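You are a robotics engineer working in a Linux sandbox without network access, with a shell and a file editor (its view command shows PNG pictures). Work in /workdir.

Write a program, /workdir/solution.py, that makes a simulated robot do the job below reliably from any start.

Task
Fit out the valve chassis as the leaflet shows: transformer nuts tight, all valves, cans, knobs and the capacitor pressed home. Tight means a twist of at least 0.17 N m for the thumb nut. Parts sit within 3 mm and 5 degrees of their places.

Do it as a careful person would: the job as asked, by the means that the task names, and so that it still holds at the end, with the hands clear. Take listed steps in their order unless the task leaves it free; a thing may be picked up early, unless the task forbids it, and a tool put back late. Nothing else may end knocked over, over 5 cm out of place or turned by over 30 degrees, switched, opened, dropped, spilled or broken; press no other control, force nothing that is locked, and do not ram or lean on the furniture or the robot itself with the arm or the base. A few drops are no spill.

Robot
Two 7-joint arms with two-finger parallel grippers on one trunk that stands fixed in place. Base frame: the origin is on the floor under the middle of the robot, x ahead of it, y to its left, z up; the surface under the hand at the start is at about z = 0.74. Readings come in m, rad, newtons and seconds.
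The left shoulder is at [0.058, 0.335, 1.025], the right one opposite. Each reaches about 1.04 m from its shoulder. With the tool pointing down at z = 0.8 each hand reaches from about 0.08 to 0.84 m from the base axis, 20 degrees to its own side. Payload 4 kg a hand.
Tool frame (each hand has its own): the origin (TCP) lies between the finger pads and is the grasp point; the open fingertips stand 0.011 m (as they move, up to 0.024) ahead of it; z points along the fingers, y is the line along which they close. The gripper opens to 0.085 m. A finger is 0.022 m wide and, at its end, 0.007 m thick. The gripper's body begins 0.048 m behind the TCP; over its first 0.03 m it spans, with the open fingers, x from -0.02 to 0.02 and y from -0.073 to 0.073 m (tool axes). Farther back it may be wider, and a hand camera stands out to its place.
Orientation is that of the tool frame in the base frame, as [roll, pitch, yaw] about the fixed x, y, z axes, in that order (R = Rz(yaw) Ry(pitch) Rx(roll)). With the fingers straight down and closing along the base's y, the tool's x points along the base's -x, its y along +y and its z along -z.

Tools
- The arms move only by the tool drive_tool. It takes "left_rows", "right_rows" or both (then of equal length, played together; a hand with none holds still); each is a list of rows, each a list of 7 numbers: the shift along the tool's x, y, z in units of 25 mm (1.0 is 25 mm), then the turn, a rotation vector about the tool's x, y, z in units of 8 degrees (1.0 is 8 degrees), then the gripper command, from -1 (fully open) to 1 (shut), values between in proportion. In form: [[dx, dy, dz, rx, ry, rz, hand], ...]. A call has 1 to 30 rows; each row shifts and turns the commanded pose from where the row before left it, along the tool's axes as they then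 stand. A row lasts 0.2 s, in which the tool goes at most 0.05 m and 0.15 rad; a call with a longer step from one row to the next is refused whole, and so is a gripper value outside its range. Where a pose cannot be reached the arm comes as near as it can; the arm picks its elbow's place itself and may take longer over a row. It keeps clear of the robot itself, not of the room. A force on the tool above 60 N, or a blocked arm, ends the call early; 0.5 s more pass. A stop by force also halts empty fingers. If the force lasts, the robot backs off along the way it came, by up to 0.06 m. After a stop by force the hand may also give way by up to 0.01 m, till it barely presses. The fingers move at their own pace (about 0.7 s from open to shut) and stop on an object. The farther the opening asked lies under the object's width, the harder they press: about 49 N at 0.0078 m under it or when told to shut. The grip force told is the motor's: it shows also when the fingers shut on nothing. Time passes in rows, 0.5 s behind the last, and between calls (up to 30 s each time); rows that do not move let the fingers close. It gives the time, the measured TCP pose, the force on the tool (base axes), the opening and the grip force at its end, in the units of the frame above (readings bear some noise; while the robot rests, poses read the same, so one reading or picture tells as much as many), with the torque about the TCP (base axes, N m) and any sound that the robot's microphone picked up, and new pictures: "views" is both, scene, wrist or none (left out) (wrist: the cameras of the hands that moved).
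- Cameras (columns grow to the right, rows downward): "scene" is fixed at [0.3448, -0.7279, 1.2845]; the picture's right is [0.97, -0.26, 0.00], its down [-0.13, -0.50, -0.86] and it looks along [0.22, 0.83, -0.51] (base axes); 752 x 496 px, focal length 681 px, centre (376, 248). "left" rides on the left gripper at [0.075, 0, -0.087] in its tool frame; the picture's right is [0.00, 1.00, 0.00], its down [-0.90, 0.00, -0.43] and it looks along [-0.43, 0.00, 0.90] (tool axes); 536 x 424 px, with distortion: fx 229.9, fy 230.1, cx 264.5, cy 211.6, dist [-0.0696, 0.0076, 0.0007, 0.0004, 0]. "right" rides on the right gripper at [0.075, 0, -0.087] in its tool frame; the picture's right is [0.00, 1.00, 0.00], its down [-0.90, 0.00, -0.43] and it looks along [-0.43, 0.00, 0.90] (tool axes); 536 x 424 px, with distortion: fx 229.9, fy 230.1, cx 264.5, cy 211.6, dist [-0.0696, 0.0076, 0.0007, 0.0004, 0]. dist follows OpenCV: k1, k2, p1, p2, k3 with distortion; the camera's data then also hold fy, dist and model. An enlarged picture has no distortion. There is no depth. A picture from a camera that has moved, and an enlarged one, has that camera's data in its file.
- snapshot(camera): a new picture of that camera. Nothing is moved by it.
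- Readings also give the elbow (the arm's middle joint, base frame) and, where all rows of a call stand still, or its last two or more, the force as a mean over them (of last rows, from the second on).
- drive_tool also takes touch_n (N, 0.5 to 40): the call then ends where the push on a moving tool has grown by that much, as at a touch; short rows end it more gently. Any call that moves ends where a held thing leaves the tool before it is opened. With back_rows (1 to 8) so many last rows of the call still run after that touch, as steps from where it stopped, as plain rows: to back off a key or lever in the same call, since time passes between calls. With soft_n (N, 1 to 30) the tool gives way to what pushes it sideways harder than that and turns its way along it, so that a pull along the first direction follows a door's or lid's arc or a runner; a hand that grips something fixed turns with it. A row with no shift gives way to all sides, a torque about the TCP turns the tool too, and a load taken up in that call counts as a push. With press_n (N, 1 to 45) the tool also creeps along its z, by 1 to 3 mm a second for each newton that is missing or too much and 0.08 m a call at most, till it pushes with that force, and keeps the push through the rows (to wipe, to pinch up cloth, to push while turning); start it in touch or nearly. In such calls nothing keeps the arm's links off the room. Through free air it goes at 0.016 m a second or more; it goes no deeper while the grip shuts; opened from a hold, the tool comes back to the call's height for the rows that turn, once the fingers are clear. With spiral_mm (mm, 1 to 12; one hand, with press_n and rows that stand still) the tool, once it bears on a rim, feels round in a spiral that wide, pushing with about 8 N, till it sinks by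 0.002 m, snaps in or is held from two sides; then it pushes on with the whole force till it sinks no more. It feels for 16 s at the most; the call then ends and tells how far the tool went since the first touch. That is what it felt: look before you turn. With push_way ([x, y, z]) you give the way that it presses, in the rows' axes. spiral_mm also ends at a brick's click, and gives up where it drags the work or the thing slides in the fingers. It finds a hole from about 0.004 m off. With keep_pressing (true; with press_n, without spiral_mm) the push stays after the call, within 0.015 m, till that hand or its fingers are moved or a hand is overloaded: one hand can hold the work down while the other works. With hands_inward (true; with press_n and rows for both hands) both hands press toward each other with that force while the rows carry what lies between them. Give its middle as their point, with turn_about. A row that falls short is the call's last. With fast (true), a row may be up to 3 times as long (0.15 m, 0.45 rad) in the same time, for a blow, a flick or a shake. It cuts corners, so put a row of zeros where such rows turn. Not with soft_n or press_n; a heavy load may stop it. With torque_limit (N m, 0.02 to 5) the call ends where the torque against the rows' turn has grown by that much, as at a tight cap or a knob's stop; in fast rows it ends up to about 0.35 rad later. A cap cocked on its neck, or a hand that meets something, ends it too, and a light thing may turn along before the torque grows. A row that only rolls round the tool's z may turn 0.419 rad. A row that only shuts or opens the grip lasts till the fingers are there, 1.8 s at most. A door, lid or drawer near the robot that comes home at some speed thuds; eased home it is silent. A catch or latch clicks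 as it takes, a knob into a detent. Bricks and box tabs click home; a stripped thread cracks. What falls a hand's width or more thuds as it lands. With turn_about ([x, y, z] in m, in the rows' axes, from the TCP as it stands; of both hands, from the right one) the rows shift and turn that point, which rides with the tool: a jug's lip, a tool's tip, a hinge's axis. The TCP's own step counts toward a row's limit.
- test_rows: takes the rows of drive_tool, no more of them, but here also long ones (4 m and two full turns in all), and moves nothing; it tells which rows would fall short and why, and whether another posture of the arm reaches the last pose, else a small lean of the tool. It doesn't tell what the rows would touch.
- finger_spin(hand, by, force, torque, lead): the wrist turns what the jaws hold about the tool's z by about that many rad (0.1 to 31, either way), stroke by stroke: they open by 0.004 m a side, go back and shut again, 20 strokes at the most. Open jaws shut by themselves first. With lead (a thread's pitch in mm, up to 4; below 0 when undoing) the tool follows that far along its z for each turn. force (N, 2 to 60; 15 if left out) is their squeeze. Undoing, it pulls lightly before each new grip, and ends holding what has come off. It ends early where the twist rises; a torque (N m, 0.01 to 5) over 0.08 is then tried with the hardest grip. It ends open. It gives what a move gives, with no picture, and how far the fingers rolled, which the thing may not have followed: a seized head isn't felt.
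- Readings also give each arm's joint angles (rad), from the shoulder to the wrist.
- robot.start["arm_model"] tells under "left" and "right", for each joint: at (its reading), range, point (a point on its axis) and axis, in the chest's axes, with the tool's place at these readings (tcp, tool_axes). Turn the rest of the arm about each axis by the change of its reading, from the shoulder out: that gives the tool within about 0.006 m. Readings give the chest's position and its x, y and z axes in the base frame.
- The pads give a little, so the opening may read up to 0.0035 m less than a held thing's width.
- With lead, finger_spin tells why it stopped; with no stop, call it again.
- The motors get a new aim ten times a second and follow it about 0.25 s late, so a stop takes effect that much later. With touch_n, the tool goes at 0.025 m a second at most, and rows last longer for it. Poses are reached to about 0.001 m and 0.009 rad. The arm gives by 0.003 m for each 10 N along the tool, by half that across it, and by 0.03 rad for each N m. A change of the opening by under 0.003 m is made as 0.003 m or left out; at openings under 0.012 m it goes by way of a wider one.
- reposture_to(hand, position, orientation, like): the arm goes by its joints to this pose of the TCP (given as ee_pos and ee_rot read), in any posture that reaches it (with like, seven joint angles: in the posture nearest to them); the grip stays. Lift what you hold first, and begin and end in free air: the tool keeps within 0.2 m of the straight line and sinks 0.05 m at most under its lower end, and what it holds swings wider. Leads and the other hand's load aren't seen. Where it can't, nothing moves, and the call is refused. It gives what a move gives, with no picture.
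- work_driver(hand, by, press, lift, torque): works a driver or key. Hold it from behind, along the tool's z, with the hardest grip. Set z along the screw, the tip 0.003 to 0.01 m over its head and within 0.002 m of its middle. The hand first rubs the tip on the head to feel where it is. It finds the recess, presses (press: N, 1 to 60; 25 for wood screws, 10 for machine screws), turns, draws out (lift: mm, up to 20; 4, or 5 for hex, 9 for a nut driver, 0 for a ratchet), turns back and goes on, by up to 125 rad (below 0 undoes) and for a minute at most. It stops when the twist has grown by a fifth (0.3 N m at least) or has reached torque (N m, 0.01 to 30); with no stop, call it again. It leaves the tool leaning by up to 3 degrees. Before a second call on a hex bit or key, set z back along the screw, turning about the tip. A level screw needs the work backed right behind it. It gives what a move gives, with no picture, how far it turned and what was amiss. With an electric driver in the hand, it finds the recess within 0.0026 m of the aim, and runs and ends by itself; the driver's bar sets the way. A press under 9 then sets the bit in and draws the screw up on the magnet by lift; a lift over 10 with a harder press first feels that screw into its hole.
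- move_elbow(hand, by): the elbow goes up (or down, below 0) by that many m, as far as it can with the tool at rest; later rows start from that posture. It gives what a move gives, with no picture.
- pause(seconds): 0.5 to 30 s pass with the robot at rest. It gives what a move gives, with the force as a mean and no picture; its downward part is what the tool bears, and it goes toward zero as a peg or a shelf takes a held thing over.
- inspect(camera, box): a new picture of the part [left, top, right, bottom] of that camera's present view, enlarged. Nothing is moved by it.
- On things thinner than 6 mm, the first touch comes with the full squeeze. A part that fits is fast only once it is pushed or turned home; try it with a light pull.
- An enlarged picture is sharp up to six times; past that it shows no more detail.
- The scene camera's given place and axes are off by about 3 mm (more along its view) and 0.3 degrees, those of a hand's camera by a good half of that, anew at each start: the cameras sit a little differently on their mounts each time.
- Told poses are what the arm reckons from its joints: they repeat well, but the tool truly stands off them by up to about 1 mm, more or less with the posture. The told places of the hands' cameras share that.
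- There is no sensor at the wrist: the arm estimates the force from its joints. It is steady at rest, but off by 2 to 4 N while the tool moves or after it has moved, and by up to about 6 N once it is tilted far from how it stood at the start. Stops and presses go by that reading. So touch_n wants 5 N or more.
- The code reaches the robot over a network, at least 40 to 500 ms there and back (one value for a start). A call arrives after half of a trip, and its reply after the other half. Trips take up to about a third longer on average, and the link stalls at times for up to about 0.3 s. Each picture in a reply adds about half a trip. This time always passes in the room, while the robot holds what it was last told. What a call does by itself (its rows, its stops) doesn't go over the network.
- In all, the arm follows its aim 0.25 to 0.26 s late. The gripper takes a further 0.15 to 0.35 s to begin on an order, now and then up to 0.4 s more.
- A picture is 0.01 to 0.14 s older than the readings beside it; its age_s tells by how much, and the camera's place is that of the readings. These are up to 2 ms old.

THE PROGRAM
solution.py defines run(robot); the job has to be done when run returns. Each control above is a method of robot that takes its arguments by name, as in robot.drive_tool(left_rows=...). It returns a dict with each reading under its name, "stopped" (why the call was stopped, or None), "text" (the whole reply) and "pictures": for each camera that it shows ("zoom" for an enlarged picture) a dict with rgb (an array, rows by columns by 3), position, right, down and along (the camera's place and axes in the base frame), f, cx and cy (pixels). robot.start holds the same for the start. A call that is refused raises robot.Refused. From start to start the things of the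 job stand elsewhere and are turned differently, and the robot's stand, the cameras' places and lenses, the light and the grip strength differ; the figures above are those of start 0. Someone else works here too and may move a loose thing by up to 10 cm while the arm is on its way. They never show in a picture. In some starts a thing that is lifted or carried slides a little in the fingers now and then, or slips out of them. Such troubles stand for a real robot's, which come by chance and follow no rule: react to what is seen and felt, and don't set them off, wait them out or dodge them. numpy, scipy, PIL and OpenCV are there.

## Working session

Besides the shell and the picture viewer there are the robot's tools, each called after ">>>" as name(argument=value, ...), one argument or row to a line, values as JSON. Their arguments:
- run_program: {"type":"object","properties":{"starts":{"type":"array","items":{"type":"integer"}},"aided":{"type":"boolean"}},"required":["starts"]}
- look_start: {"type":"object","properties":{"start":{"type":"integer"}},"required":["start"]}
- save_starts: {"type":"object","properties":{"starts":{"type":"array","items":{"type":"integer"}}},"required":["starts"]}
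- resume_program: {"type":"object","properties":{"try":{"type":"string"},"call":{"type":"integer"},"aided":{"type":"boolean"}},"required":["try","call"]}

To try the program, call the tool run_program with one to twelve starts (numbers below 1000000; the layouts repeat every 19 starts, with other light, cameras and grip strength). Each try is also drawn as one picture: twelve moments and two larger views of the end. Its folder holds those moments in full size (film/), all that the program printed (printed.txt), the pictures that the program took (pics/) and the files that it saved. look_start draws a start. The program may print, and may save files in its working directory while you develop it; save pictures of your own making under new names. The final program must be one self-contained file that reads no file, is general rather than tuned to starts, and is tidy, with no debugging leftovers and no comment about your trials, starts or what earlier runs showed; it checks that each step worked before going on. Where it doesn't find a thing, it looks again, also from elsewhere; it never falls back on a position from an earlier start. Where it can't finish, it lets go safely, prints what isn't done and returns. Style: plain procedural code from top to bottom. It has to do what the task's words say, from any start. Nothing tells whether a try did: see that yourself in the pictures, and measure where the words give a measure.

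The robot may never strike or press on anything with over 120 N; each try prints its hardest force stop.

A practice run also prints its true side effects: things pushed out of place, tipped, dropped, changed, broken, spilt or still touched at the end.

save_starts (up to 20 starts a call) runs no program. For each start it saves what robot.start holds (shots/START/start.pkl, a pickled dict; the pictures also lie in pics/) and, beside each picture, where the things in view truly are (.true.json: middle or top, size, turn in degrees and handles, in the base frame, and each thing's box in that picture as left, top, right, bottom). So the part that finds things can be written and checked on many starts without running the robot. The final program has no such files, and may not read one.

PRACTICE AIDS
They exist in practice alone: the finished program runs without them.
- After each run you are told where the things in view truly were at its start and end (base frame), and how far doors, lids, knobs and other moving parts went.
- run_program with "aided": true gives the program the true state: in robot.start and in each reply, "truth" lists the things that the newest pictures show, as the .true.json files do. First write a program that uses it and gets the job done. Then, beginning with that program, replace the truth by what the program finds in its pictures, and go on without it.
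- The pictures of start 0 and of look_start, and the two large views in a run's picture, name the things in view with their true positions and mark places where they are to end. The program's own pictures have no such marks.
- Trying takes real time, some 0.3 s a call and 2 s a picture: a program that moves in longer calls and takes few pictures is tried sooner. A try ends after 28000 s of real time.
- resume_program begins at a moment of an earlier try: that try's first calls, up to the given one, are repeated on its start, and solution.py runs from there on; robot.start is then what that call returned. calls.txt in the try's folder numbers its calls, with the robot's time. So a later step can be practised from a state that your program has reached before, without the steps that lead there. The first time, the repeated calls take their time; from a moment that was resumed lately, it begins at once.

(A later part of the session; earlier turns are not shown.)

```bash
cd /workdir && cat src/40_find.py src/50_look.py
```

```text
# ---------------------------------------------------------------- finding things

def awkwardness(view, places):
    """Low for a camera that looks straight down on a place and has it well inside its picture."""
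    aside, margin = np.linalg.norm((places - view.position)[..., :2], axis=-1), margin_in(view, places)
    return aside + np.maximum(55 - margin, 0) * 0.004 + (margin < 1)


def bench_map(views, height, scale, known=()):
    """All pictures joined into one map at this height, each place taken from the camera nearest above it.

    It also tells how strange a place looks, beside the known things, to any camera near by, and to which."""
    middle, half = np.array([0.63, 0.08, height]), np.array([0.39, 0.74])
    tops = [set_background(top_view(view, middle, half, scale), known) for view in views]
    rows, columns = tops[0].seen.shape
    whole = SimpleNamespace(position=middle + 100 * UP, axes=tops[0].axes, focal=100 * scale,
                            centre=np.array([columns // 2, rows // 2]))
    whole.places = back_project(whole, np.dstack(np.meshgrid(np.arange(columns), np.arange(rows))), height)
    awkward = np.array([awkwardness(view, whole.places) for view in views])
    nearest = (awkward.argmin(0), *np.indices((rows, columns)))
    whole.image = np.array([top.image for top in tops])[nearest]
    whole.seen = np.array([top.seen for top in tops])[nearest]
    unexplained = np.array([top.rest for top in tops]) * (awkward < awkward.min(0) + 0.05)
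    whole.strange, whole.witness = unexplained.max(0), unexplained.argmax(0)
    return set_background(whole, [])


def best_of(items):
    return max(items, key=lambda item: item.fit)


def match_all(tops, item, reach):
    matches = [match(top, item, reach) for top in tops]
    found = thing(item.kind, np.mean([each.centre for each in matches], axis=0), item.axes)
    found.fit = np.mean([each.fit for each in matches])
    return found


def refine(tops, item, reach, steps=(8, 4, 2, 1)):
    """Shift and turn a thing, in ever smaller steps of degrees, till it fits these top views best."""
    best = match_all(tops, item, reach)
    for step in np.radians(steps):
        turned = [thing(best.kind, best.centre, yawed(angle) @ best.axes) for angle in (-step, step)]
        best = best_of([best] + [match_all(tops, each, 0.004) for each in turned])
    return best


def find_large(views, kind, top_height, known):
    """Look for the chassis or a rack all over the bench."""
    whole = set_background(bench_map(views, TABLE + top_height, 250), known)
    centre = [0.63, 0.08, TABLE + SHAPES[kind].length / 2]
    rough = [match(whole, thing(kind, centre, yawed(angle)), 0.8) for angle in np.radians(np.arange(0, 360, 7.2))]
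    rough.sort(key=lambda item: item.fit)
    fine = [set_background(bench_map(views, TABLE + top_height, 500), known)]
    return best_of([refine(fine, item, 0.012, (3, 1.5, 0.7, 0.4)) for item in rough[-3:]])


def find_bench(job, views):
    """The outline of the mat, which ends on the left at a wall, and the leaflet, which is known by its foot."""
    whole = bench_map(views, TABLE, 500, [job.chassis])
    red, blue, brightness = np.moveaxis(cv2.blur(whole.image, (3, 3)), -1, 0)
    green = whole.seen & (np.hypot(red, blue) < 0.6)
    mat = cv2.morphologyEx(green.astype(np.uint8), cv2.MORPH_OPEN, np.ones((9, 9))) > 0
    job.outline = cv2.convexHull(whole.places[mat][:, :2].astype(np.float32))
    job.wall = whole.places[mat.sum(1) > 0.4 * mat.sum(1).max(), 0, 1].max()
    white = whole.seen & (np.hypot(red - 1.7, blue - 0.3) < 0.6) & (brightness > -0.15)
    paper = (white & (whole.strange > 1.5) & (whole.places[..., 0] > 0.7)).astype(np.uint8)
    paper = cv2.morphologyEx(cv2.morphologyEx(paper, cv2.MORPH_OPEN, np.ones((9, 2))), cv2.MORPH_CLOSE, np.ones((5, 5)))
    front = whole.places[np.arange(len(paper)), paper.argmax(1)][paper.any(1)]
    job.furniture, most = [], 50
    for angle in np.radians(np.arange(-20, 20.1, 0.5)) if len(front) else ():
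        depth, along, _ = (front @ yawed(angle)).T
        in_line = np.abs(depth - depth[:, None]) < 0.004
        together = in_line & (np.abs(along - along[:, None] - LEAFLET_WIDTH / 2) < LEAFLET_WIDTH / 2 + 0.002)
        foot = front[together[together.sum(1).argmax()]]
        if len(foot) > most:
            job.furniture, most = [thing("leaflet", (foot[0] + foot[-1]) / 2, yawed(angle))], len(foot)


def on_bench(job, point):
    """Whether a point lies on the open mat, short of the clutter at its back."""
    leaflet = [solid for item in job.furniture if item.kind == "leaflet" for solid in solids_of(item)]
    inside = cv2.pointPolygonTest(job.outline, point[:2].tolist(), True)
    return point[0] < FAR_EDGE - 0.035 and inside > 0.004 and clearance(point[None], leaflet) > 0


def sight_landmarks(job, view, hiding, reach):
    """The chassis's landmarks that a picture shows, each with its pixel."""
    scale = min(2000, 1.2 * view.focal / (view.position[2] - TABLE - PLATE / 1000))
    top = top_view(view, spot_on(job.chassis, 0, 0, PLATE), 0.2, scale)
    weights = np.float32([0.3, 0.3, 1.0])
    image, expected = weights * top.image, weights * render(top, [job.chassis, *fitted_parts(job), *hiding])[..., :3]
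    half, span = int(0.018 * scale), int(reach * scale)
    sightings = []
    for mark in [mark for mark in LANDMARKS if all(place[:2] != mark[:2] for _, place in job.fitted)]:
        point = spot_on(job.chassis, *mark)
        pixel = project(top, point)
        u, v = np.round(pixel).astype(int)
        window = np.s_[v - half - span:v + half + span + 1, u - half - span:u + half + span + 1]
        patch = np.s_[v - half:v + half + 1, u - half:u + half + 1]
        if margin_in(top, point) > half + span + 1 and top.seen[patch][2:-2, 2:-2].all():
            scores = cv2.matchTemplate(image[window], expected[patch], cv2.TM_CCOEFF_NORMED)
            x, y, fraction = peak(scores)
            if scores[y, x] > 0.72 and scores[y, x] == scores.max():
                sightings.append((mark, project(view, back_project(top, pixel + (x, y) + fraction - span, point[2]))))
    return sightings


def fit_chassis(job, views, reach, hiding=(), calibrate=False):
    """Place the chassis by its landmarks and, if asked, measure how the cameras sit. Tells how many landmarks agree."""
    seen = [(view, sight_landmarks(job, view, hiding, reach)) for view in views]
    seen = [(view, *map(np.array, zip(*sightings))) for view, sightings in seen if sightings]
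    if sum(len(marks) for _, marks, _ in seen) < 2:
        return 0
    centre, axes, told = job.chassis.centre, job.chassis.axes, np.vstack([marks for _, marks, _ in seen])
    doubt = np.where(np.abs(told[:, 0]) == PLATE_SIZE[0] / 2, 0.001, 0.0005)

    def misses(guess):
        job.chassis.centre, job.chassis.axes = centre + [guess[0], guess[1], 0], yawed(guess[2]) @ axes
        if calibrate:
            job.mount = dict(zip(HANDS, guess[3:].reshape(2, 6)))
        found = [back_project(remount(view, job.mount[view.hand]), pixels, TABLE + marks[:, 2:] / 1000)
                 for view, marks, pixels in seen]
        return ((np.vstack(found) - spot_on(job.chassis, *told.T))[:, :2] / doubt[:, None]).ravel()

    spread = np.r_[0.002, 0.002, 0.005, ([0.002] * 3 + [0.003] * 3) * 2 * calibrate]
    start = np.r_[0, 0, 0, np.concatenate([job.mount[hand] for hand in HANDS])][:len(spread)]
    answer = least_squares(lambda guess: np.r_[misses(guess), guess / spread], start, x_scale=spread, loss="soft_l1").x
    agreeing = (np.hypot(*misses(answer).reshape(-1, 2).T) < 3).sum()
    for view in views:
        remount(view, job.mount[view.hand])
    return agreeing


def locate_chassis(job, views):
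    """Find the chassis in these pictures, where it was or anywhere else."""
    if not job.chassis or fit_chassis(job, views, 0.008) < 10:
        earlier, job.chassis = job.chassis, find_large(views, "chassis", PLATE / 1000, [])
        if fit_chassis(job, views, 0.008) < 6:
            job.chassis = earlier
            raise Trouble("the chassis is not to be seen")


def fitted_parts(job):
    return [thing(kind, spot_on(job.chassis, *place), job.chassis.axes) for kind, place in job.fitted]


def fixtures(job):
    return [job.chassis, *job.furniture, *fitted_parts(job)] if job.chassis else []


def floor_at(job, point):
    """The height of what a part rests on here: the bench, a rack, the chassis's plate or the transformer on it."""
    boxes = [solids_of(item)[0] for item in fixtures(job) if item.kind in SIZES]
    return max([TABLE] + [centre[2] + half[2] for centre, axes, half in boxes
                          if (np.abs((point - centre) @ axes) < half)[:2].all()])


def on_chassis(job, part):
    return floor_at(job, part.centre) > TABLE + 0.03


def is_lying(part):
    return abs(part.axes[2, 2]) < 0.5


def has_heading(part):
    return is_lying(part) or part.kind == "transformer"


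def capsized(part):
    return part.kind in FLAT_PARTS and part.axes[2, 2] < 0.5


def flipped(part):
    return thing(part.kind, part.centre, part.axes @ turn([np.pi, 0, 0]))


def resting_turns(kind):
    """The turns in which a part can rest. Of a lying can's two ends either may be its base."""
    model, on_side = SHAPES[kind], turn([0, np.pi / 2, 0])
    on_end = [np.eye(3)] + [turn([np.pi, 0, 0])] * (not model.dome)
    yaws = [yawed(angle) for angle in np.radians(np.arange(0, 360, 18))]
    if kind == "transformer":
        return [yaw @ axes for axes in (*on_end, on_side, on_side @ yawed(np.pi / 2)) for yaw in yaws[:10]]
    return on_end + [yaw @ on_side for yaw in yaws[:20 if model.dome or kind == "nut" else 10]]


def resting_poses(job, kind, view, place):
    """The ways in which a part seen toward this place may be resting: on the bench, a rack or the chassis."""
    pixel, poses = project(view, place), []
    for floor, pins_at in ((0.0, 0.0), (0.015, 0.0085), (0.045, 0.051), (0.082, 0.082)):
        if not floor or abs(floor_at(job, back_project(view, pixel, TABLE + floor + 0.012)) - TABLE - floor) < 0.001:
            for axes in resting_turns(kind):
                base = pins_at if SHAPES[kind].pins and axes[2, 2] > 0.5 else floor
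                poses.append(thing(kind, back_project(view, pixel, TABLE + base + half_height(kind, axes)), axes))
    return poses


def overlap(a, b):
    """Whether two parts would take up the same room."""
    core = a.centre + np.linspace(-0.33, 0.33, 7)[:, None] * SHAPES[a.kind].length * a.axes[:, 2]
    return clearance(core, solids_of(b)) < 0.5 * SHAPES[a.kind].radius


def views_of(views, part, known, most, scale, half=0.09):
    """Top views round a part, from the cameras nearest above it that see it past the known things."""
    neighbours = [item for item in known if item.kind in PARTS and np.linalg.norm(item.centre - part.centre) < 0.12]
    solids, ray = [solid for item in neighbours for solid in solids_of(item)], np.linspace(0.02, 0.1, 9)[:, None]
    near = sorted(views, key=lambda view: awkwardness(view, part.centre))[:most + 1]
    near = near[:1] + [view for view in near[1:] if margin_in(view, part.centre) >= 50]
    clear = [view for view in near if clearance(part.centre + ray * unit(view.position - part.centre), solids) > 0]
    return [set_background(top_view(view, part.centre, half, scale), known) for view in (clear or near)[:most]]


def brightness_at(view, points):
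    pixels = project(view, points).astype(np.float32)
    return cv2.remap(view.image[..., 2], pixels[..., 0], pixels[..., 1], cv2.INTER_LINEAR)


def base_shows(view, can):
    """Whether the end of a lying can that is taken for its base shows thin bright pins, or a dark opening."""
    model, axis = SHAPES[can.kind], can.axes[:, 2]
    across = can.centre - axis * model.length / 2 + np.linspace(-0.012, 0.012, 61)[:, None] * np.cross(UP, axis)
    if not model.pins:
        return brightness_at(view, across[16:-16] + np.linspace(-0.005, 0.005, 7)[:, None, None] * UP).mean() < -1.55
    profile = brightness_at(view, across + np.linspace(0.001, 0.005, 9)[:, None, None] * axis).mean(0, keepdims=True)
    return (profile - cv2.morphologyEx(profile, cv2.MORPH_OPEN, np.ones((1, 13))))[0, 7:-7].max() > 0.3


def wafer_brightness(view, valve):
    """How bright a lying valve is all across, just above its pins, where the pale wafer should be."""
    model, axis, angles = SHAPES[valve.kind], valve.axes[:, 2], np.linspace(-0.7, 0.7, 15)
    facing = tool_axes(view.position - valve.centre, axis).T[:2]
    arc = model.radius * np.column_stack([np.cos(angles), np.sin(angles)]) @ facing
    arcs = valve.centre + (np.linspace(0.005, 0.012, 15)[:, None, None] - model.length / 2) * axis + arc
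    return min(np.convolve(np.percentile(brightness_at(view, arcs), 25, axis=1), np.ones(5) / 5, "valid").max(), 0.3)


def right_way_round(views, known, part):
    """A lying valve with its base at the end where the pictures show it."""
    if not is_lying(part) or not SHAPES[part.kind].dome:
        return part
    view = min(views, key=lambda view: awkwardness(view, part.centre))
    top, = views_of([view], part, known, 1, 1400)
    ways = [match(top, way, 0.008) for way in (part, flipped(part))]
    return max(ways, key=lambda way: way.fit + 0.3 * wafer_brightness(view, way))


def right_way_up(view, known, part):
    """A flat part resting in the way that fits the picture best; in a tie, as it was thought to."""
    foot, pixel = part.centre[2] - half_height(part.kind, part.axes), project(view, part.centre)
    coarse, fine = (views_of([view], part, known, 1, scale, 0.07) for scale in (600, 2000))
    rough = [match(coarse[0], thing(part.kind, back_project(view, pixel, foot + half_height(part.kind, axes)), axes), 0.012)
             for axes in resting_turns(part.kind)]
    ways = [best_of(list(alike_ways)) for _, alike_ways in groupby(rough, lambda way: np.round(way.axes[2]).tolist())]
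    ways += [flipped(way) for way in ways if is_lying(way)]
    ways = [refine(fine, way, 0.005, (6, 3, 1.5) if has_heading(way) else ()) for way in ways]
    return max(ways, key=lambda way: way.fit + 0.01 * (way.axes[:, 2] @ part.axes[:, 2] > 0.7))


def merit(part):
    """A match's fit beside what is usual for its kind, less a doubt where it rests in an unlikely way."""
    doubt = 0.05 * capsized(part) if part.kind in FLAT_PARTS else 0.15 * (not is_lying(part))
    return part.fit / USUAL_FIT.get(part.kind, 0.85) - doubt


def rests_soundly(job, part):
    """Whether a part's lowest point is at the height of what lies under it."""
    foot = part.centre[2] - half_height(part.kind, part.axes)
    return on_bench(job, part.centre) and abs(foot - floor_at(job, part.centre)) < 0.01


def candidates_at(job, views, view, place, kinds, known):
    """The likeliest parts, of these kinds, to be what a picture shows at a place."""
    top = set_background(top_view(view, place, 0.11, 330), known)
    rough = []
    for kind in kinds:
        matches = [match(top, pose, SHAPES[kind].length / 3 + 0.01) for pose in resting_poses(job, kind, view, place)]
        matches = sorted((part for part in matches if part.fit > 0.1), key=merit, reverse=True)
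        for lying in (True, False):
            rough += islice((part for part in matches if is_lying(part) == lying and rests_soundly(job, part)), 1)
    return [refine(views_of(views, part, known, 2, 700), part, 0.006, (6, 3)) for part in sorted(rough, key=merit)[-4:]]


def likeliest_set(candidates, credits, wanted):
    """The candidates of the highest credit in all that neither overlap nor outnumber their kind."""
    if not candidates:
        return []
    clashes = [np.isin(range(len(candidates)), (i, j)) for (i, a), (j, b) in combinations(enumerate(candidates), 2)
               if np.linalg.norm(a.centre - b.centre) < 0.07 and (overlap(a, b) or overlap(b, a))]
    kinds = [[part.kind == kind for part in candidates] for kind in wanted]
    limits = np.array(kinds + clashes, float), 0, [*wanted.values()] + [1] * len(clashes)
    chosen = milp(-np.array(credits), integrality=1, bounds=(0, 1), constraints=limits).x
    return [part for part, taken in zip(candidates, chosen) if taken > 0.5]


def times_missed(job, part):
    """How often a part of this kind was looked for here in vain."""
    return sum(ghost.kind == part.kind and overlap(part, ghost) for ghost in job.ghosts)


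def credit_of(job, part):
    """How far a matched part is to be believed."""
    caps_a_valve = part.kind == "screening can" and part.axes[2, 2] > 0.5
    if any(overlap(part, other) and not (caps_a_valve and other.kind == "small valve") for other in fitted_parts(job)):
        return -1.0
    return merit(part) - 0.15 * times_missed(job, part) - 0.1 * on_chassis(job, part)


def strange_spots(job, views, known, least):
    """The spots on the bench that the known things leave unexplained, each with the picture that shows it."""
    whole = bench_map(views, TABLE + 0.012, 500, known)
    blobs = cv2.GaussianBlur(cv2.erode(np.minimum(whole.strange, 5), np.ones((3, 3))), (0, 0), 3)
    seeds = (blobs == cv2.dilate(blobs, np.ones((13, 13)))) & (blobs > least)
    return [(views[i], place) for i, place in zip(whole.witness[seeds], whole.places[seeds]) if on_bench(job, place)]


def find_parts(job, views):
    """The loose parts: ever fainter spots are tried against each kind of which too few are found beyond doubt."""
    def others(part):
        return fixtures(job) + [other for other in found if other is not part]

    wanted = {kind: SHAPES[kind].count - sum(fitted == kind for fitted, _ in job.fitted) for kind in PARTS}
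    found, tried = [], [refine(views_of(views, part, fixtures(job), 2, 700), part, 0.004, (3,)) for part in job.loose]
    for faintest, least in ((0.7, 0.55), (0.4, 0.4), (0.25, 0.25)):
        sure = [part for part in found if credit_of(job, part) > 0.72]
        missing = [kind for kind in PARTS if sum(part.kind == kind for part in sure) < wanted[kind]]
        if not missing:
            break
        for view, place in strange_spots(job, views, fixtures(job) + sure, faintest):
            tried += candidates_at(job, views, view, place, missing, fixtures(job) + sure)
        for _ in range(2):
            likely = [part for part in tried if credit_of(job, part) > least]
            found = likeliest_set(likely, [credit_of(job, part) - 0.9 * least for part in likely], wanted)
            for part in found:
                part.fit = min(part.fit, match_all(views_of(views, part, others(part), 2, 700), part, 0.004).fit + 0.15)
    for i, part in enumerate(found):
        tops = views_of(views, part, others(part), 2, 1200)
        found[i] = refine(tops, right_way_round(views, others(part), part), 0.004, (3, 1.5))
    return found


# ---------------------------------------------------------------- looking

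def look(job, hand, point, zoom=2.0):
    """An enlarged picture round a point."""
    position, axes = pose_of(job, hand)
    local = ((point - position) @ axes - CAMERA_AT) @ CAMERA_AXES
    half = np.round(PICTURE_SIZE / 2 / zoom)
    middle = np.round(np.clip(local[:2] / local[2] * FOCAL + PICTURE_SIZE / 2, half, PICTURE_SIZE - half))
    reply = job.robot.inspect(camera=hand, box=np.r_[middle - half, middle + half].astype(int).tolist())
    return make_view(reply["pictures"]["zoom"], hand, job.mount[hand])


def viewpoint(hand, spot, distance, roll=0.0):
    """A pose from which the hand's camera sees a spot past the fingers, as nearly from above as the arm allows."""
    outward = unit((spot - SHOULDER[hand]) * [1, 1, 0])
    poses = []
    for lean in np.radians([0, -7, 7, -14, 14, 21, 28, 35]):
        axes = turn(lean * np.cross(outward, UP)) @ tool_axes(yawed(roll) @ outward, -UP)
        poses.append((spot - axes @ (distance * unit([-0.12, 0, 1]) + CAMERA_AT), axes))
    return min(poses, key=lambda pose: max(strain(hand, pose), 0.8))


def sweep(job):
    """Pictures of the whole bench, taken with both hands, from other spots each time."""
    ahead, aside = [(0, 0), (0.04, -0.06), (-0.03, 0.04)][job.sweeps % 3]
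    job.sweeps += 1
    views = []
    for i, y in enumerate((0.55, 0.35, 0.15)):
        for x in (0.42, 0.62, 0.82)[::(-1) ** i]:
            spots = {"left": np.array([x + ahead, min(y + aside, 0.55), TABLE]),
                     "right": np.array([x + ahead, y + aside - 0.6, TABLE])}
            travel(job, {hand: viewpoint(hand, spots[hand], 0.36) for hand in HANDS})
            views += [look(job, hand, spots[hand]) for hand in HANDS]
    return views


def calibration_views(job):
    """The chassis seen by each hand with its wrist rolled both ways, which shows how the camera sits."""
    views = []
    for hand in HANDS:
        spots = [spot_on(job.chassis, x, 0, PLATE) for x in (-40, 40)]
        spot = min(spots, key=lambda spot: np.linalg.norm(spot - SHOULDER[hand]))
        for roll in (1.9, -1.9):
            send(job, hand, viewpoint(hand, spot, 0.27, roll))
            views.append(look(job, hand, spot))
    return views


def survey(job):
    """Find the chassis, what stands round it and all loose parts anew."""
    job.opening = dict.fromkeys(HANDS, 0.06)
    views = sweep(job)
    locate_chassis(job, views)
    find_bench(job, views)
    if not job.calibrated:
        views += calibration_views(job)
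        for reach in (0.008, 0.003):
            job.calibrated = fit_chassis(job, views, reach, calibrate=True) > 15
    for kind in RACK_HOLES:
        found = find_large(views, kind, SHAPES[kind].length, fixtures(job))
        if found.fit > 0.5:
            tops = views_of(views, found, fixtures(job), 3, 900, 0.14)
            job.furniture.append(refine(tops, found, 0.006, (1, 0.5, 0.25)))
    job.loose = find_parts(job, views)


def find_chassis_again(job, hand):
    """Look with the free hand all round the place where the chassis was last seen."""
    spots = [spot_on(job.chassis, x, 0, PLATE) for x in (-110, 0, 110)]
    views = []
    for spot in spots:
        send(job, hand, viewpoint(hand, spot, 0.36))
        views.append(look(job, hand, spot))
    locate_chassis(job, views)


def look_closely(job, hand, part):
    """Check a part from near by, and correct its place and its turn. Gives the picture."""
    view = look(job, hand, part.centre)
    known = fixtures(job) + [other for other in job.loose if other is not part]
    tops = views_of([view], part, known, 1, 1500)
    found = refine(tops, part, 0.015, (9, 5, 3, 1.5, 0.7) if has_heading(part) else ())
    if part.kind in FLAT_PARTS:
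        found = right_way_up(view, known, found)
    in_place = np.linalg.norm(found.centre - part.centre) < 0.006
    if found.fit < (0.3 if in_place else 0.45) - 0.08 * times_missed(job, part):
        job.ghosts.append(part)
        raise Trouble(f"the {part.kind} is no longer where it was")
    found = refine(tops, right_way_round([view], known, found), 0.005, (1.5, 0.7) if has_heading(found) else ())
    part.centre, part.axes = found.centre, found.axes
    return view


def look_at_end(job, hand, can):
    """Find out which end of a lying can or flat part is its base, by a slanting look at the end that shows best."""
    model, solids, options = SHAPES[can.kind], obstacles(job, can), []
    for way, aside in product((can, flipped(can)), (0, -0.3, 0.3, -0.6, 0.6)):
        axis = way.axes[:, 2]
        sight, end = unit(0.5 * axis + aside * np.cross(UP, axis) - UP), can.centre - axis * model.length / 2
        hidden = max(0.008 - clearance(end - np.linspace(0.002, 0.15, 30)[:, None] * sight, solids), 0)
        for angle, back in product(np.radians(np.arange(0, 360, 30)), (0.15, 0.45)):
            axes = tool_axes(heading(angle), sight) @ turn([0, back, 0])
            pose = end - 0.24 * sight - axes @ CAMERA_AT, axes
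            cost = 10 * strain(hand, pose) ** 4 + 1000 * hidden + abs(aside) + apart(job.aim[hand], pose)[1]
            options.append((cost, pose, way))
    options.sort(key=lambda option: option[0])
    _, pose, way = next((option for option in options if room_at(solids, [option[1]], FULL_OPEN) > 0.02), options[0])
    can.axes = way.axes
    send(job, hand, pose)
    view = look_closely(job, hand, can)
    if can.kind not in FLAT_PARTS and not base_shows(view, can):
        can.centre, can.axes = can.centre + can.axes[:, 2] * 0.0065 * (model.pins > 0), flipped(can).axes
```

```bash
cd /workdir && cat src/60_plan.py
```

```text
# ---------------------------------------------------------------- choosing grasps

def hold_of(part, pose):
    """A part's place in the frame of the tool that takes it. The jaws centre it and turn it square to themselves."""
    position, axes = pose
    own = axes.T @ part.axes
    if part.kind != "transformer" and abs(own[1, 2]) < 0.5:
        own = tool_axes(np.cross([0, 1, 0], own[:, 2]), own[:, 2])
    across = own[:, np.abs(own[1]).argmax()]
    squaring = turn(swing(across, np.round(across[1]) * np.array([0, 1, 0])))
    return thing(part.kind, (part.centre - position) @ axes * [1, 0, 1], squaring @ own)


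def carrying(hold, centre, axes):
    """The tool pose that puts a held part at this place."""
    tool = axes @ hold.axes.T
    return centre - tool @ hold.centre, tool


def carried(hold, pose):
    return thing(hold.kind, pose[0] + pose[1] @ hold.centre, pose[1] @ hold.axes)


def tipped(hold):
    """How a held part stands when the tool leans as far as it may toward righting it."""
    leaning = [tool_axes(heading(0), -UP) @ turn([0, lean, 0]) @ hold.axes for lean in (-np.pi / 4, np.pi / 4)]
    return max(leaning, key=lambda axes: axes[2, 2])


def grip_lines(part):
    """Where the jaws can close on a part: a cost, the point between them, their direction and the width there."""
    model, axis = SHAPES[part.kind], part.axes[:, 2]
    if part.kind == "transformer":
        return [(2.0 * (half > 0.03), part.centre, sign * way, 2 * half)
                for half, way in zip(solids_of(part)[0][2], part.axes.T) if abs(way[2]) < 0.5 for sign in (1, -1)]
    if not is_lying(part):
        point = part.centre + UP * (model.length / 2 - model.dome - 0.003)
        return [(0.0, point, heading(angle), 2 * model.radius) for angle in np.radians(np.arange(0, 360, 20))]
    across = np.cross(UP, axis)
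    near_base = model.length / 2 if part.kind in FLAT_PARTS else max(model.length - model.dome - 0.041, 0.01)
    places = [(0.0, near_base), (0.7, near_base + 0.007), (1.0, max(near_base - 0.012, 0.009)),
              (1.2, model.length / 2), (1.5, model.length - model.dome - 0.008)]
    lines = [(cost, part.centre + (place - model.length / 2) * axis, sign * across, 2 * model.radius)
             for (cost, place), sign in product(places, (1, -1))]
    if model.length < FULL_OPEN - 0.008:
        for aside, skew, sign in product((0, -0.004, 0.004, -0.007, 0.007), (0, -0.2, 0.2), (1, -1)):
            cost = 3.0 + 200 * abs(aside) + 8 * abs(skew)
            lines.append((cost, part.centre + aside * across, sign * yawed(skew) @ axis, model.length))
    return lines


def grasps(job, part):
    """The ways to take a part that keep the fingertips off what it rests on, the plainest first."""
    floor, ways = floor_at(job, part.centre), []
    for cost, point, closing, width in grip_lines(part):
        round_across = is_lying(part) and part.kind != "transformer" and abs(closing @ part.axes[:, 2]) < 0.5
        rolls = (0, -12, 12, -22, 22) if round_across else (0,)
        upright = tool_axes(np.cross(UP, closing), -UP)
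        for roll, pitch, slack in product(rolls, (0, -15, 15, -30, 30, -45, 45), (0.014, 0.007)):
            axes = upright @ turn([np.radians(roll), 0, 0]) @ turn([0, np.radians(pitch), 0])
            opening = min(width + slack, FULL_OPEN)
            droop = 0.011 * abs(axes[2, 0]) + (opening / 2 + 0.008) * abs(axes[2, 1])
            deep = min((point[2] - floor - 0.0015 - droop) / -axes[2, 2], 0.015 if is_lying(part) else 0.022)
            for depth, shallow in ((deep, 0.0), (0.004 if is_lying(part) else 0.6 * deep, 1.0)):
                if 0.003 <= depth <= deep:
                    pose = point + axes[:, 2] * (depth - tip_ahead(width)), axes
                    failures = sum(alike(pose, failed, 0.006, 0.15) for failed in job.failed_grasps)
                    total = cost + abs(pitch) / 25 + abs(roll) / 8 + shallow + (slack < 0.01) + 3 * failures
                    ways.append(SimpleNamespace(cost=total, pose=pose, opening=opening, width=width))
    return sorted(ways, key=lambda way: way.cost)


def crowding(room):
    return np.inf if room < 0.0015 else 4 * max(0.0, 1 - room / 0.006)


def effort(hand, *poses):
    load = strain(hand, *poses)
    return np.inf if load > 1 else 2 * load


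def overreach(hand, pose, kind):
    """A cost for holding a part so far out that the arm would sag under it."""
    return 150 * apart(pose, within_reach(hand, pose, kind))[0]


def hover_rise(job, kind, place):
    """How far above its place a part has to be to pass over all that stands on the chassis."""
    highest = max([91] + [z + 500 * SHAPES[other].length for other, (_, _, z) in job.fitted])
    return (highest + 16 - place[2]) / 1000 + SHAPES[kind].length / 2


def best_placing(job, hand, hold, place):
    """The best turn, about the upright, in which a held part can be brought home; and its cost."""
    best = np.inf, None
    if hold.axes[2, 2] > (-0.999 if hold.kind == "nut" else -0.85 if hold.kind == "transformer" else -0.9):
        return best
    solids, rise = obstacles(job), hover_rise(job, hold.kind, place)
    opening = 2 * SHAPES[hold.kind].radius + 0.008 if abs(hold.axes[1, 1]) < 0.5 or hold.kind != "transformer" else 0.08
    for angle in np.radians(np.arange(0, 360, 180 if hold.kind == "transformer" else 15)):
        pose = carrying(hold, spot_on(job.chassis, *place), job.chassis.axes @ yawed(angle))
        above = shifted(pose, (rise - 0.01) * UP)
        cost = effort(hand, pose, above) + overreach(hand, above, hold.kind) + 0.2 * abs(posture(hand, pose)[2])
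        if cost < best[0]:
            lowest = shifted(pose, 0.006 * UP) if hold.kind == "nut" else pose
            cost += crowding(clearance(hand_points(lowest, opening), solids) - 0.001)
            best = min(best, (cost, angle), key=lambda option: option[0])
    return best


def best_receiving(job, hand, kind, taken, place):
    """The best hold from above, on a part whose lower `taken` metres lie in the other hand; and its cost."""
    model, best = SHAPES[kind], (np.inf, None)
    shaft, pads = model.length - model.dome, UP * (tip_ahead(2 * model.radius) - 0.008)
    for lean, grip in product(np.radians([0, -8, 8, -16, 16, -24, 24]), (0.026, 0.018)):
        tips = max(shaft - grip, taken + 0.011 * abs(np.sin(lean)))
        held = shaft - tips
        cost = 10 * abs(lean) + 120 * (0.026 - held)
        if cost < best[0] and held > 0.008:
            axes = turn([0, np.pi + lean, 0])
            hold = thing(kind, pads + axes[:, 2] * (model.length / 2 - tips - 0.008), axes)
            best = min(best, (cost + best_placing(job, hand, hold, place)[0], hold), key=lambda option: option[0])
    return best


def onward(job, hand, hold, place, memo):
    """What can follow a grasp: its cost, and the hold for the other hand if the part is to be handed over."""
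    slope, model = hold.axes[2, 2], SHAPES[hold.kind]
    if hold.kind not in FLAT_PARTS and -0.05 < slope < 0.75 and abs(hold.axes[1, 2]) < 0.5:
        crossing = model.length / 2 - hold.centre[0] / hold.axes[0, 2]
        key = hand, round(crossing + 0.015 + 0.01 * slope, 3)
        if key not in memo:
            memo[key] = best_receiving(job, OTHER[hand], hold.kind, key[1], place)
        return 1 + memo[key][0], memo[key][1]
    key = hand, *np.round(hold.centre, 3), *np.round(hold.axes.ravel(), 2)
    if key not in memo:
        memo[key] = best_placing(job, hand, hold, place)[0]
    return memo[key], None


def solids_round(job, part):
    """The solids near a part, but for the one that it rests on."""
    floor = floor_at(job, part.centre)
    return [solid for solid in obstacles(job, part)
            if clearance(part.centre[None], [solid]) < 0.25 and abs(solid[0][2] + solid[2][-1] - floor) > 0.001]


def plan_pick(job, part, place):
    """The best hand and grasp for a part. Where none leads on to `place`, the part is to be put aside first."""
    solids, best, memo = solids_round(job, part), SimpleNamespace(cost=np.inf), {}
    for way in grasps(job, part):
        for hand in HANDS if way.cost < best.cost else ():
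            hover, lifted = backed_off(way.pose, 0.065), shifted(way.pose, 0.025 * UP)
            distance, angle = apart(job.aim[hand], hover)
            cost = way.cost + effort(hand, way.pose, hover, lifted) + overreach(hand, lifted, part.kind)
            cost += min(8 * distance + 4 * angle, 1.0) + 0.1 * angle
            if cost < best.cost:
                hold = hold_of(part, way.pose)
                further, receiving = onward(job, hand, hold, place, memo) if place else (np.inf, None)
                cost += min(further, DETOUR) + (10 - 10 * tipped(hold)[2, 2] if capsized(part) else 0)
            if cost < best.cost:
                cost += crowding(clearance(hand_points(way.pose, way.opening), solids))
            if cost < best.cost:
                best = SimpleNamespace(cost=cost, part=part, hand=hand, way=way, hover=hover, hold=hold,
                                       receiving=receiving, aside=further > DETOUR)
    return best


def plan_nudge(job, part):
    """A hand, a pose with its shut fingertips on top of a part, and the shift that gives the part most room."""
    model, solids = SHAPES[part.kind], solids_round(job, part)
    core = part.centre + np.linspace(-0.4, 0.4, 5)[:, None] * model.length * part.axes[:, 2]
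    shifts = [0.035 * heading(angle) for angle in np.radians(np.arange(0, 360, 15))]
    shift = max(shifts, key=lambda shift: sum(clearance(core + share * shift, solids) for share in (0.15, 0.4, 0.8)))
    top, options = part.centre + UP * half_height(part.kind, part.axes), []
    for hand, angle, pitch in product(HANDS, np.radians(np.arange(0, 360, 20)), np.radians([0, -20, 20, -40, 40])):
        axes = tool_axes(heading(angle), -UP) @ turn([0, pitch, 0])
        pose = top - axes @ lowest_tip(axes), axes
        poses = [pose, shifted(pose, shift), shifted(pose, 0.06 * UP)]
        cost = effort(hand, *poses) + 3 * abs(pitch) + abs(unit(shift) @ axes[:, 1])
        options.append((cost + crowding(room_at(solids, poses, 0.0)) if cost < np.inf else cost, hand, pose))
    cost, hand, pose = min(options, key=lambda option: option[0])
    if cost == np.inf:
        raise Trouble(f"the fingers can't get at the {part.kind}")
    return hand, pose, shift


def plan_handover(job, giver, receiving):
    """Poses for both hands, in a V low over the free bench, and the pose from which the taking hand comes in."""
    hold, taker, solids, options = job.hold[giver], OTHER[giver], obstacles(job), []
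    rise = np.pi / 4 - np.arcsin(hold.axes[2, 2]) / 2
    pointing = np.array([0, SIDE[taker] * np.cos(rise), np.sin(rise)])
    axes = tool_axes(np.cross([1.0, 0, 0], pointing), pointing)
    opening, beyond_top = 2 * SHAPES[hold.kind].radius + 0.028, (SHAPES[hold.kind].dome + 0.05) * pointing
    for x, y, z in product((0.37, 0.43, 0.49, 0.55, 0.61), np.arange(-0.35, 0.31, 0.05), (0.82, 0.86, 0.9, 0.95)):
        centre = np.array([x, y, z])
        giving = min((carrying(hold, centre, axes @ yawed(angle)) for angle in (0, np.pi)),
                     key=lambda pose: pose[1][2, 2])
        taking = max((carrying(receiving, centre, axes @ yawed(angle)) for angle in (np.pi / 2, -np.pi / 2)),
                     key=lambda pose: pose[1][0, 0])
        off_chassis = clearance(np.array([[x, y, TABLE + 0.01]]), solids_of(job.chassis)[:1])
        cost = effort(giver, giving) + effort(taker, taking, shifted(taking, beyond_top)) + 10 * z
        cost += 25 * max(0.1 - off_chassis, 0) + 10 * max(0.43 - x, 0) + 2 * np.linalg.norm(centre - job.aim[giver][0])
        options.append((cost, giving, taking))
    for cost, giving, taking in sorted(options, key=lambda option: option[0]):
        waiting = shifted(taking, beyond_top)
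        if cost < np.inf and room_at(solids, [giving, backed_off(giving, 0.06), taking, waiting], opening) > 0.02:
            return giving, taking, waiting
    raise Trouble("there is no room to hand the part over")


def plan_aside(job, hand, pickers):
    """A pose that sets the held part down in the open, in easy reach of one of the `pickers`."""
    hold, solids, options = job.hold[hand], obstacles(job), []
    height, size = TABLE + half_height(hold.kind, hold.rest), np.linalg.norm(SHAPES[hold.kind].points, axis=2).max()
    for x, y in product(np.arange(0.34, 0.72, 0.03), np.arange(-0.42, 0.55, 0.03)):
        centre = np.array([x, y, height])
        free = clearance(np.array([[x, y, TABLE + 0.01]]), solids) - size
        stretch = min(abs(np.linalg.norm((centre - SHOULDER[picker])[:2]) - 0.51) for picker in pickers)
        cost = 100 * max(0.05 - free, 0) + 100 * max(stretch - 0.15, 0) + 2 * np.linalg.norm(centre - job.aim[hand][0])
        for angle in np.radians(np.arange(0, 360, 45)) if free > 0.015 else ():
            pose = carrying(hold, centre, yawed(angle) @ hold.rest)
            turning = 0.2 * apart(job.aim[hand], pose)[1]
            options.append((cost + effort(hand, pose, shifted(pose, 0.05 * UP)) + turning, pose))
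    opening = min(job.now[hand + "_width"] + 0.014, FULL_OPEN)
    for cost, pose in sorted(options, key=lambda option: option[0]):
        if cost < np.inf and clearance(hand_points(pose, opening), solids) > 0.008:
            return pose
    raise Trouble("there is no room to put the part down")


def pickers_for(job, kind, place):
    """The hands that can take a part from a handy spot and get it to its place."""
    if kind in FLAT_PARTS:
        axes = turn([0, np.pi, 0]) @ yawed(np.pi / 2 * (kind == "transformer"))
        hold = thing(kind, UP * (0.0255 - SHAPES[kind].length / 2), axes)
        costs = {hand: best_placing(job, hand, hold, place)[0] for hand in HANDS}
    else:
        costs = {hand: best_receiving(job, OTHER[hand], kind, 0.025, place)[0] for hand in HANDS}
    return [hand for hand in HANDS if costs[hand] <= min(costs.values()) + 2]
```

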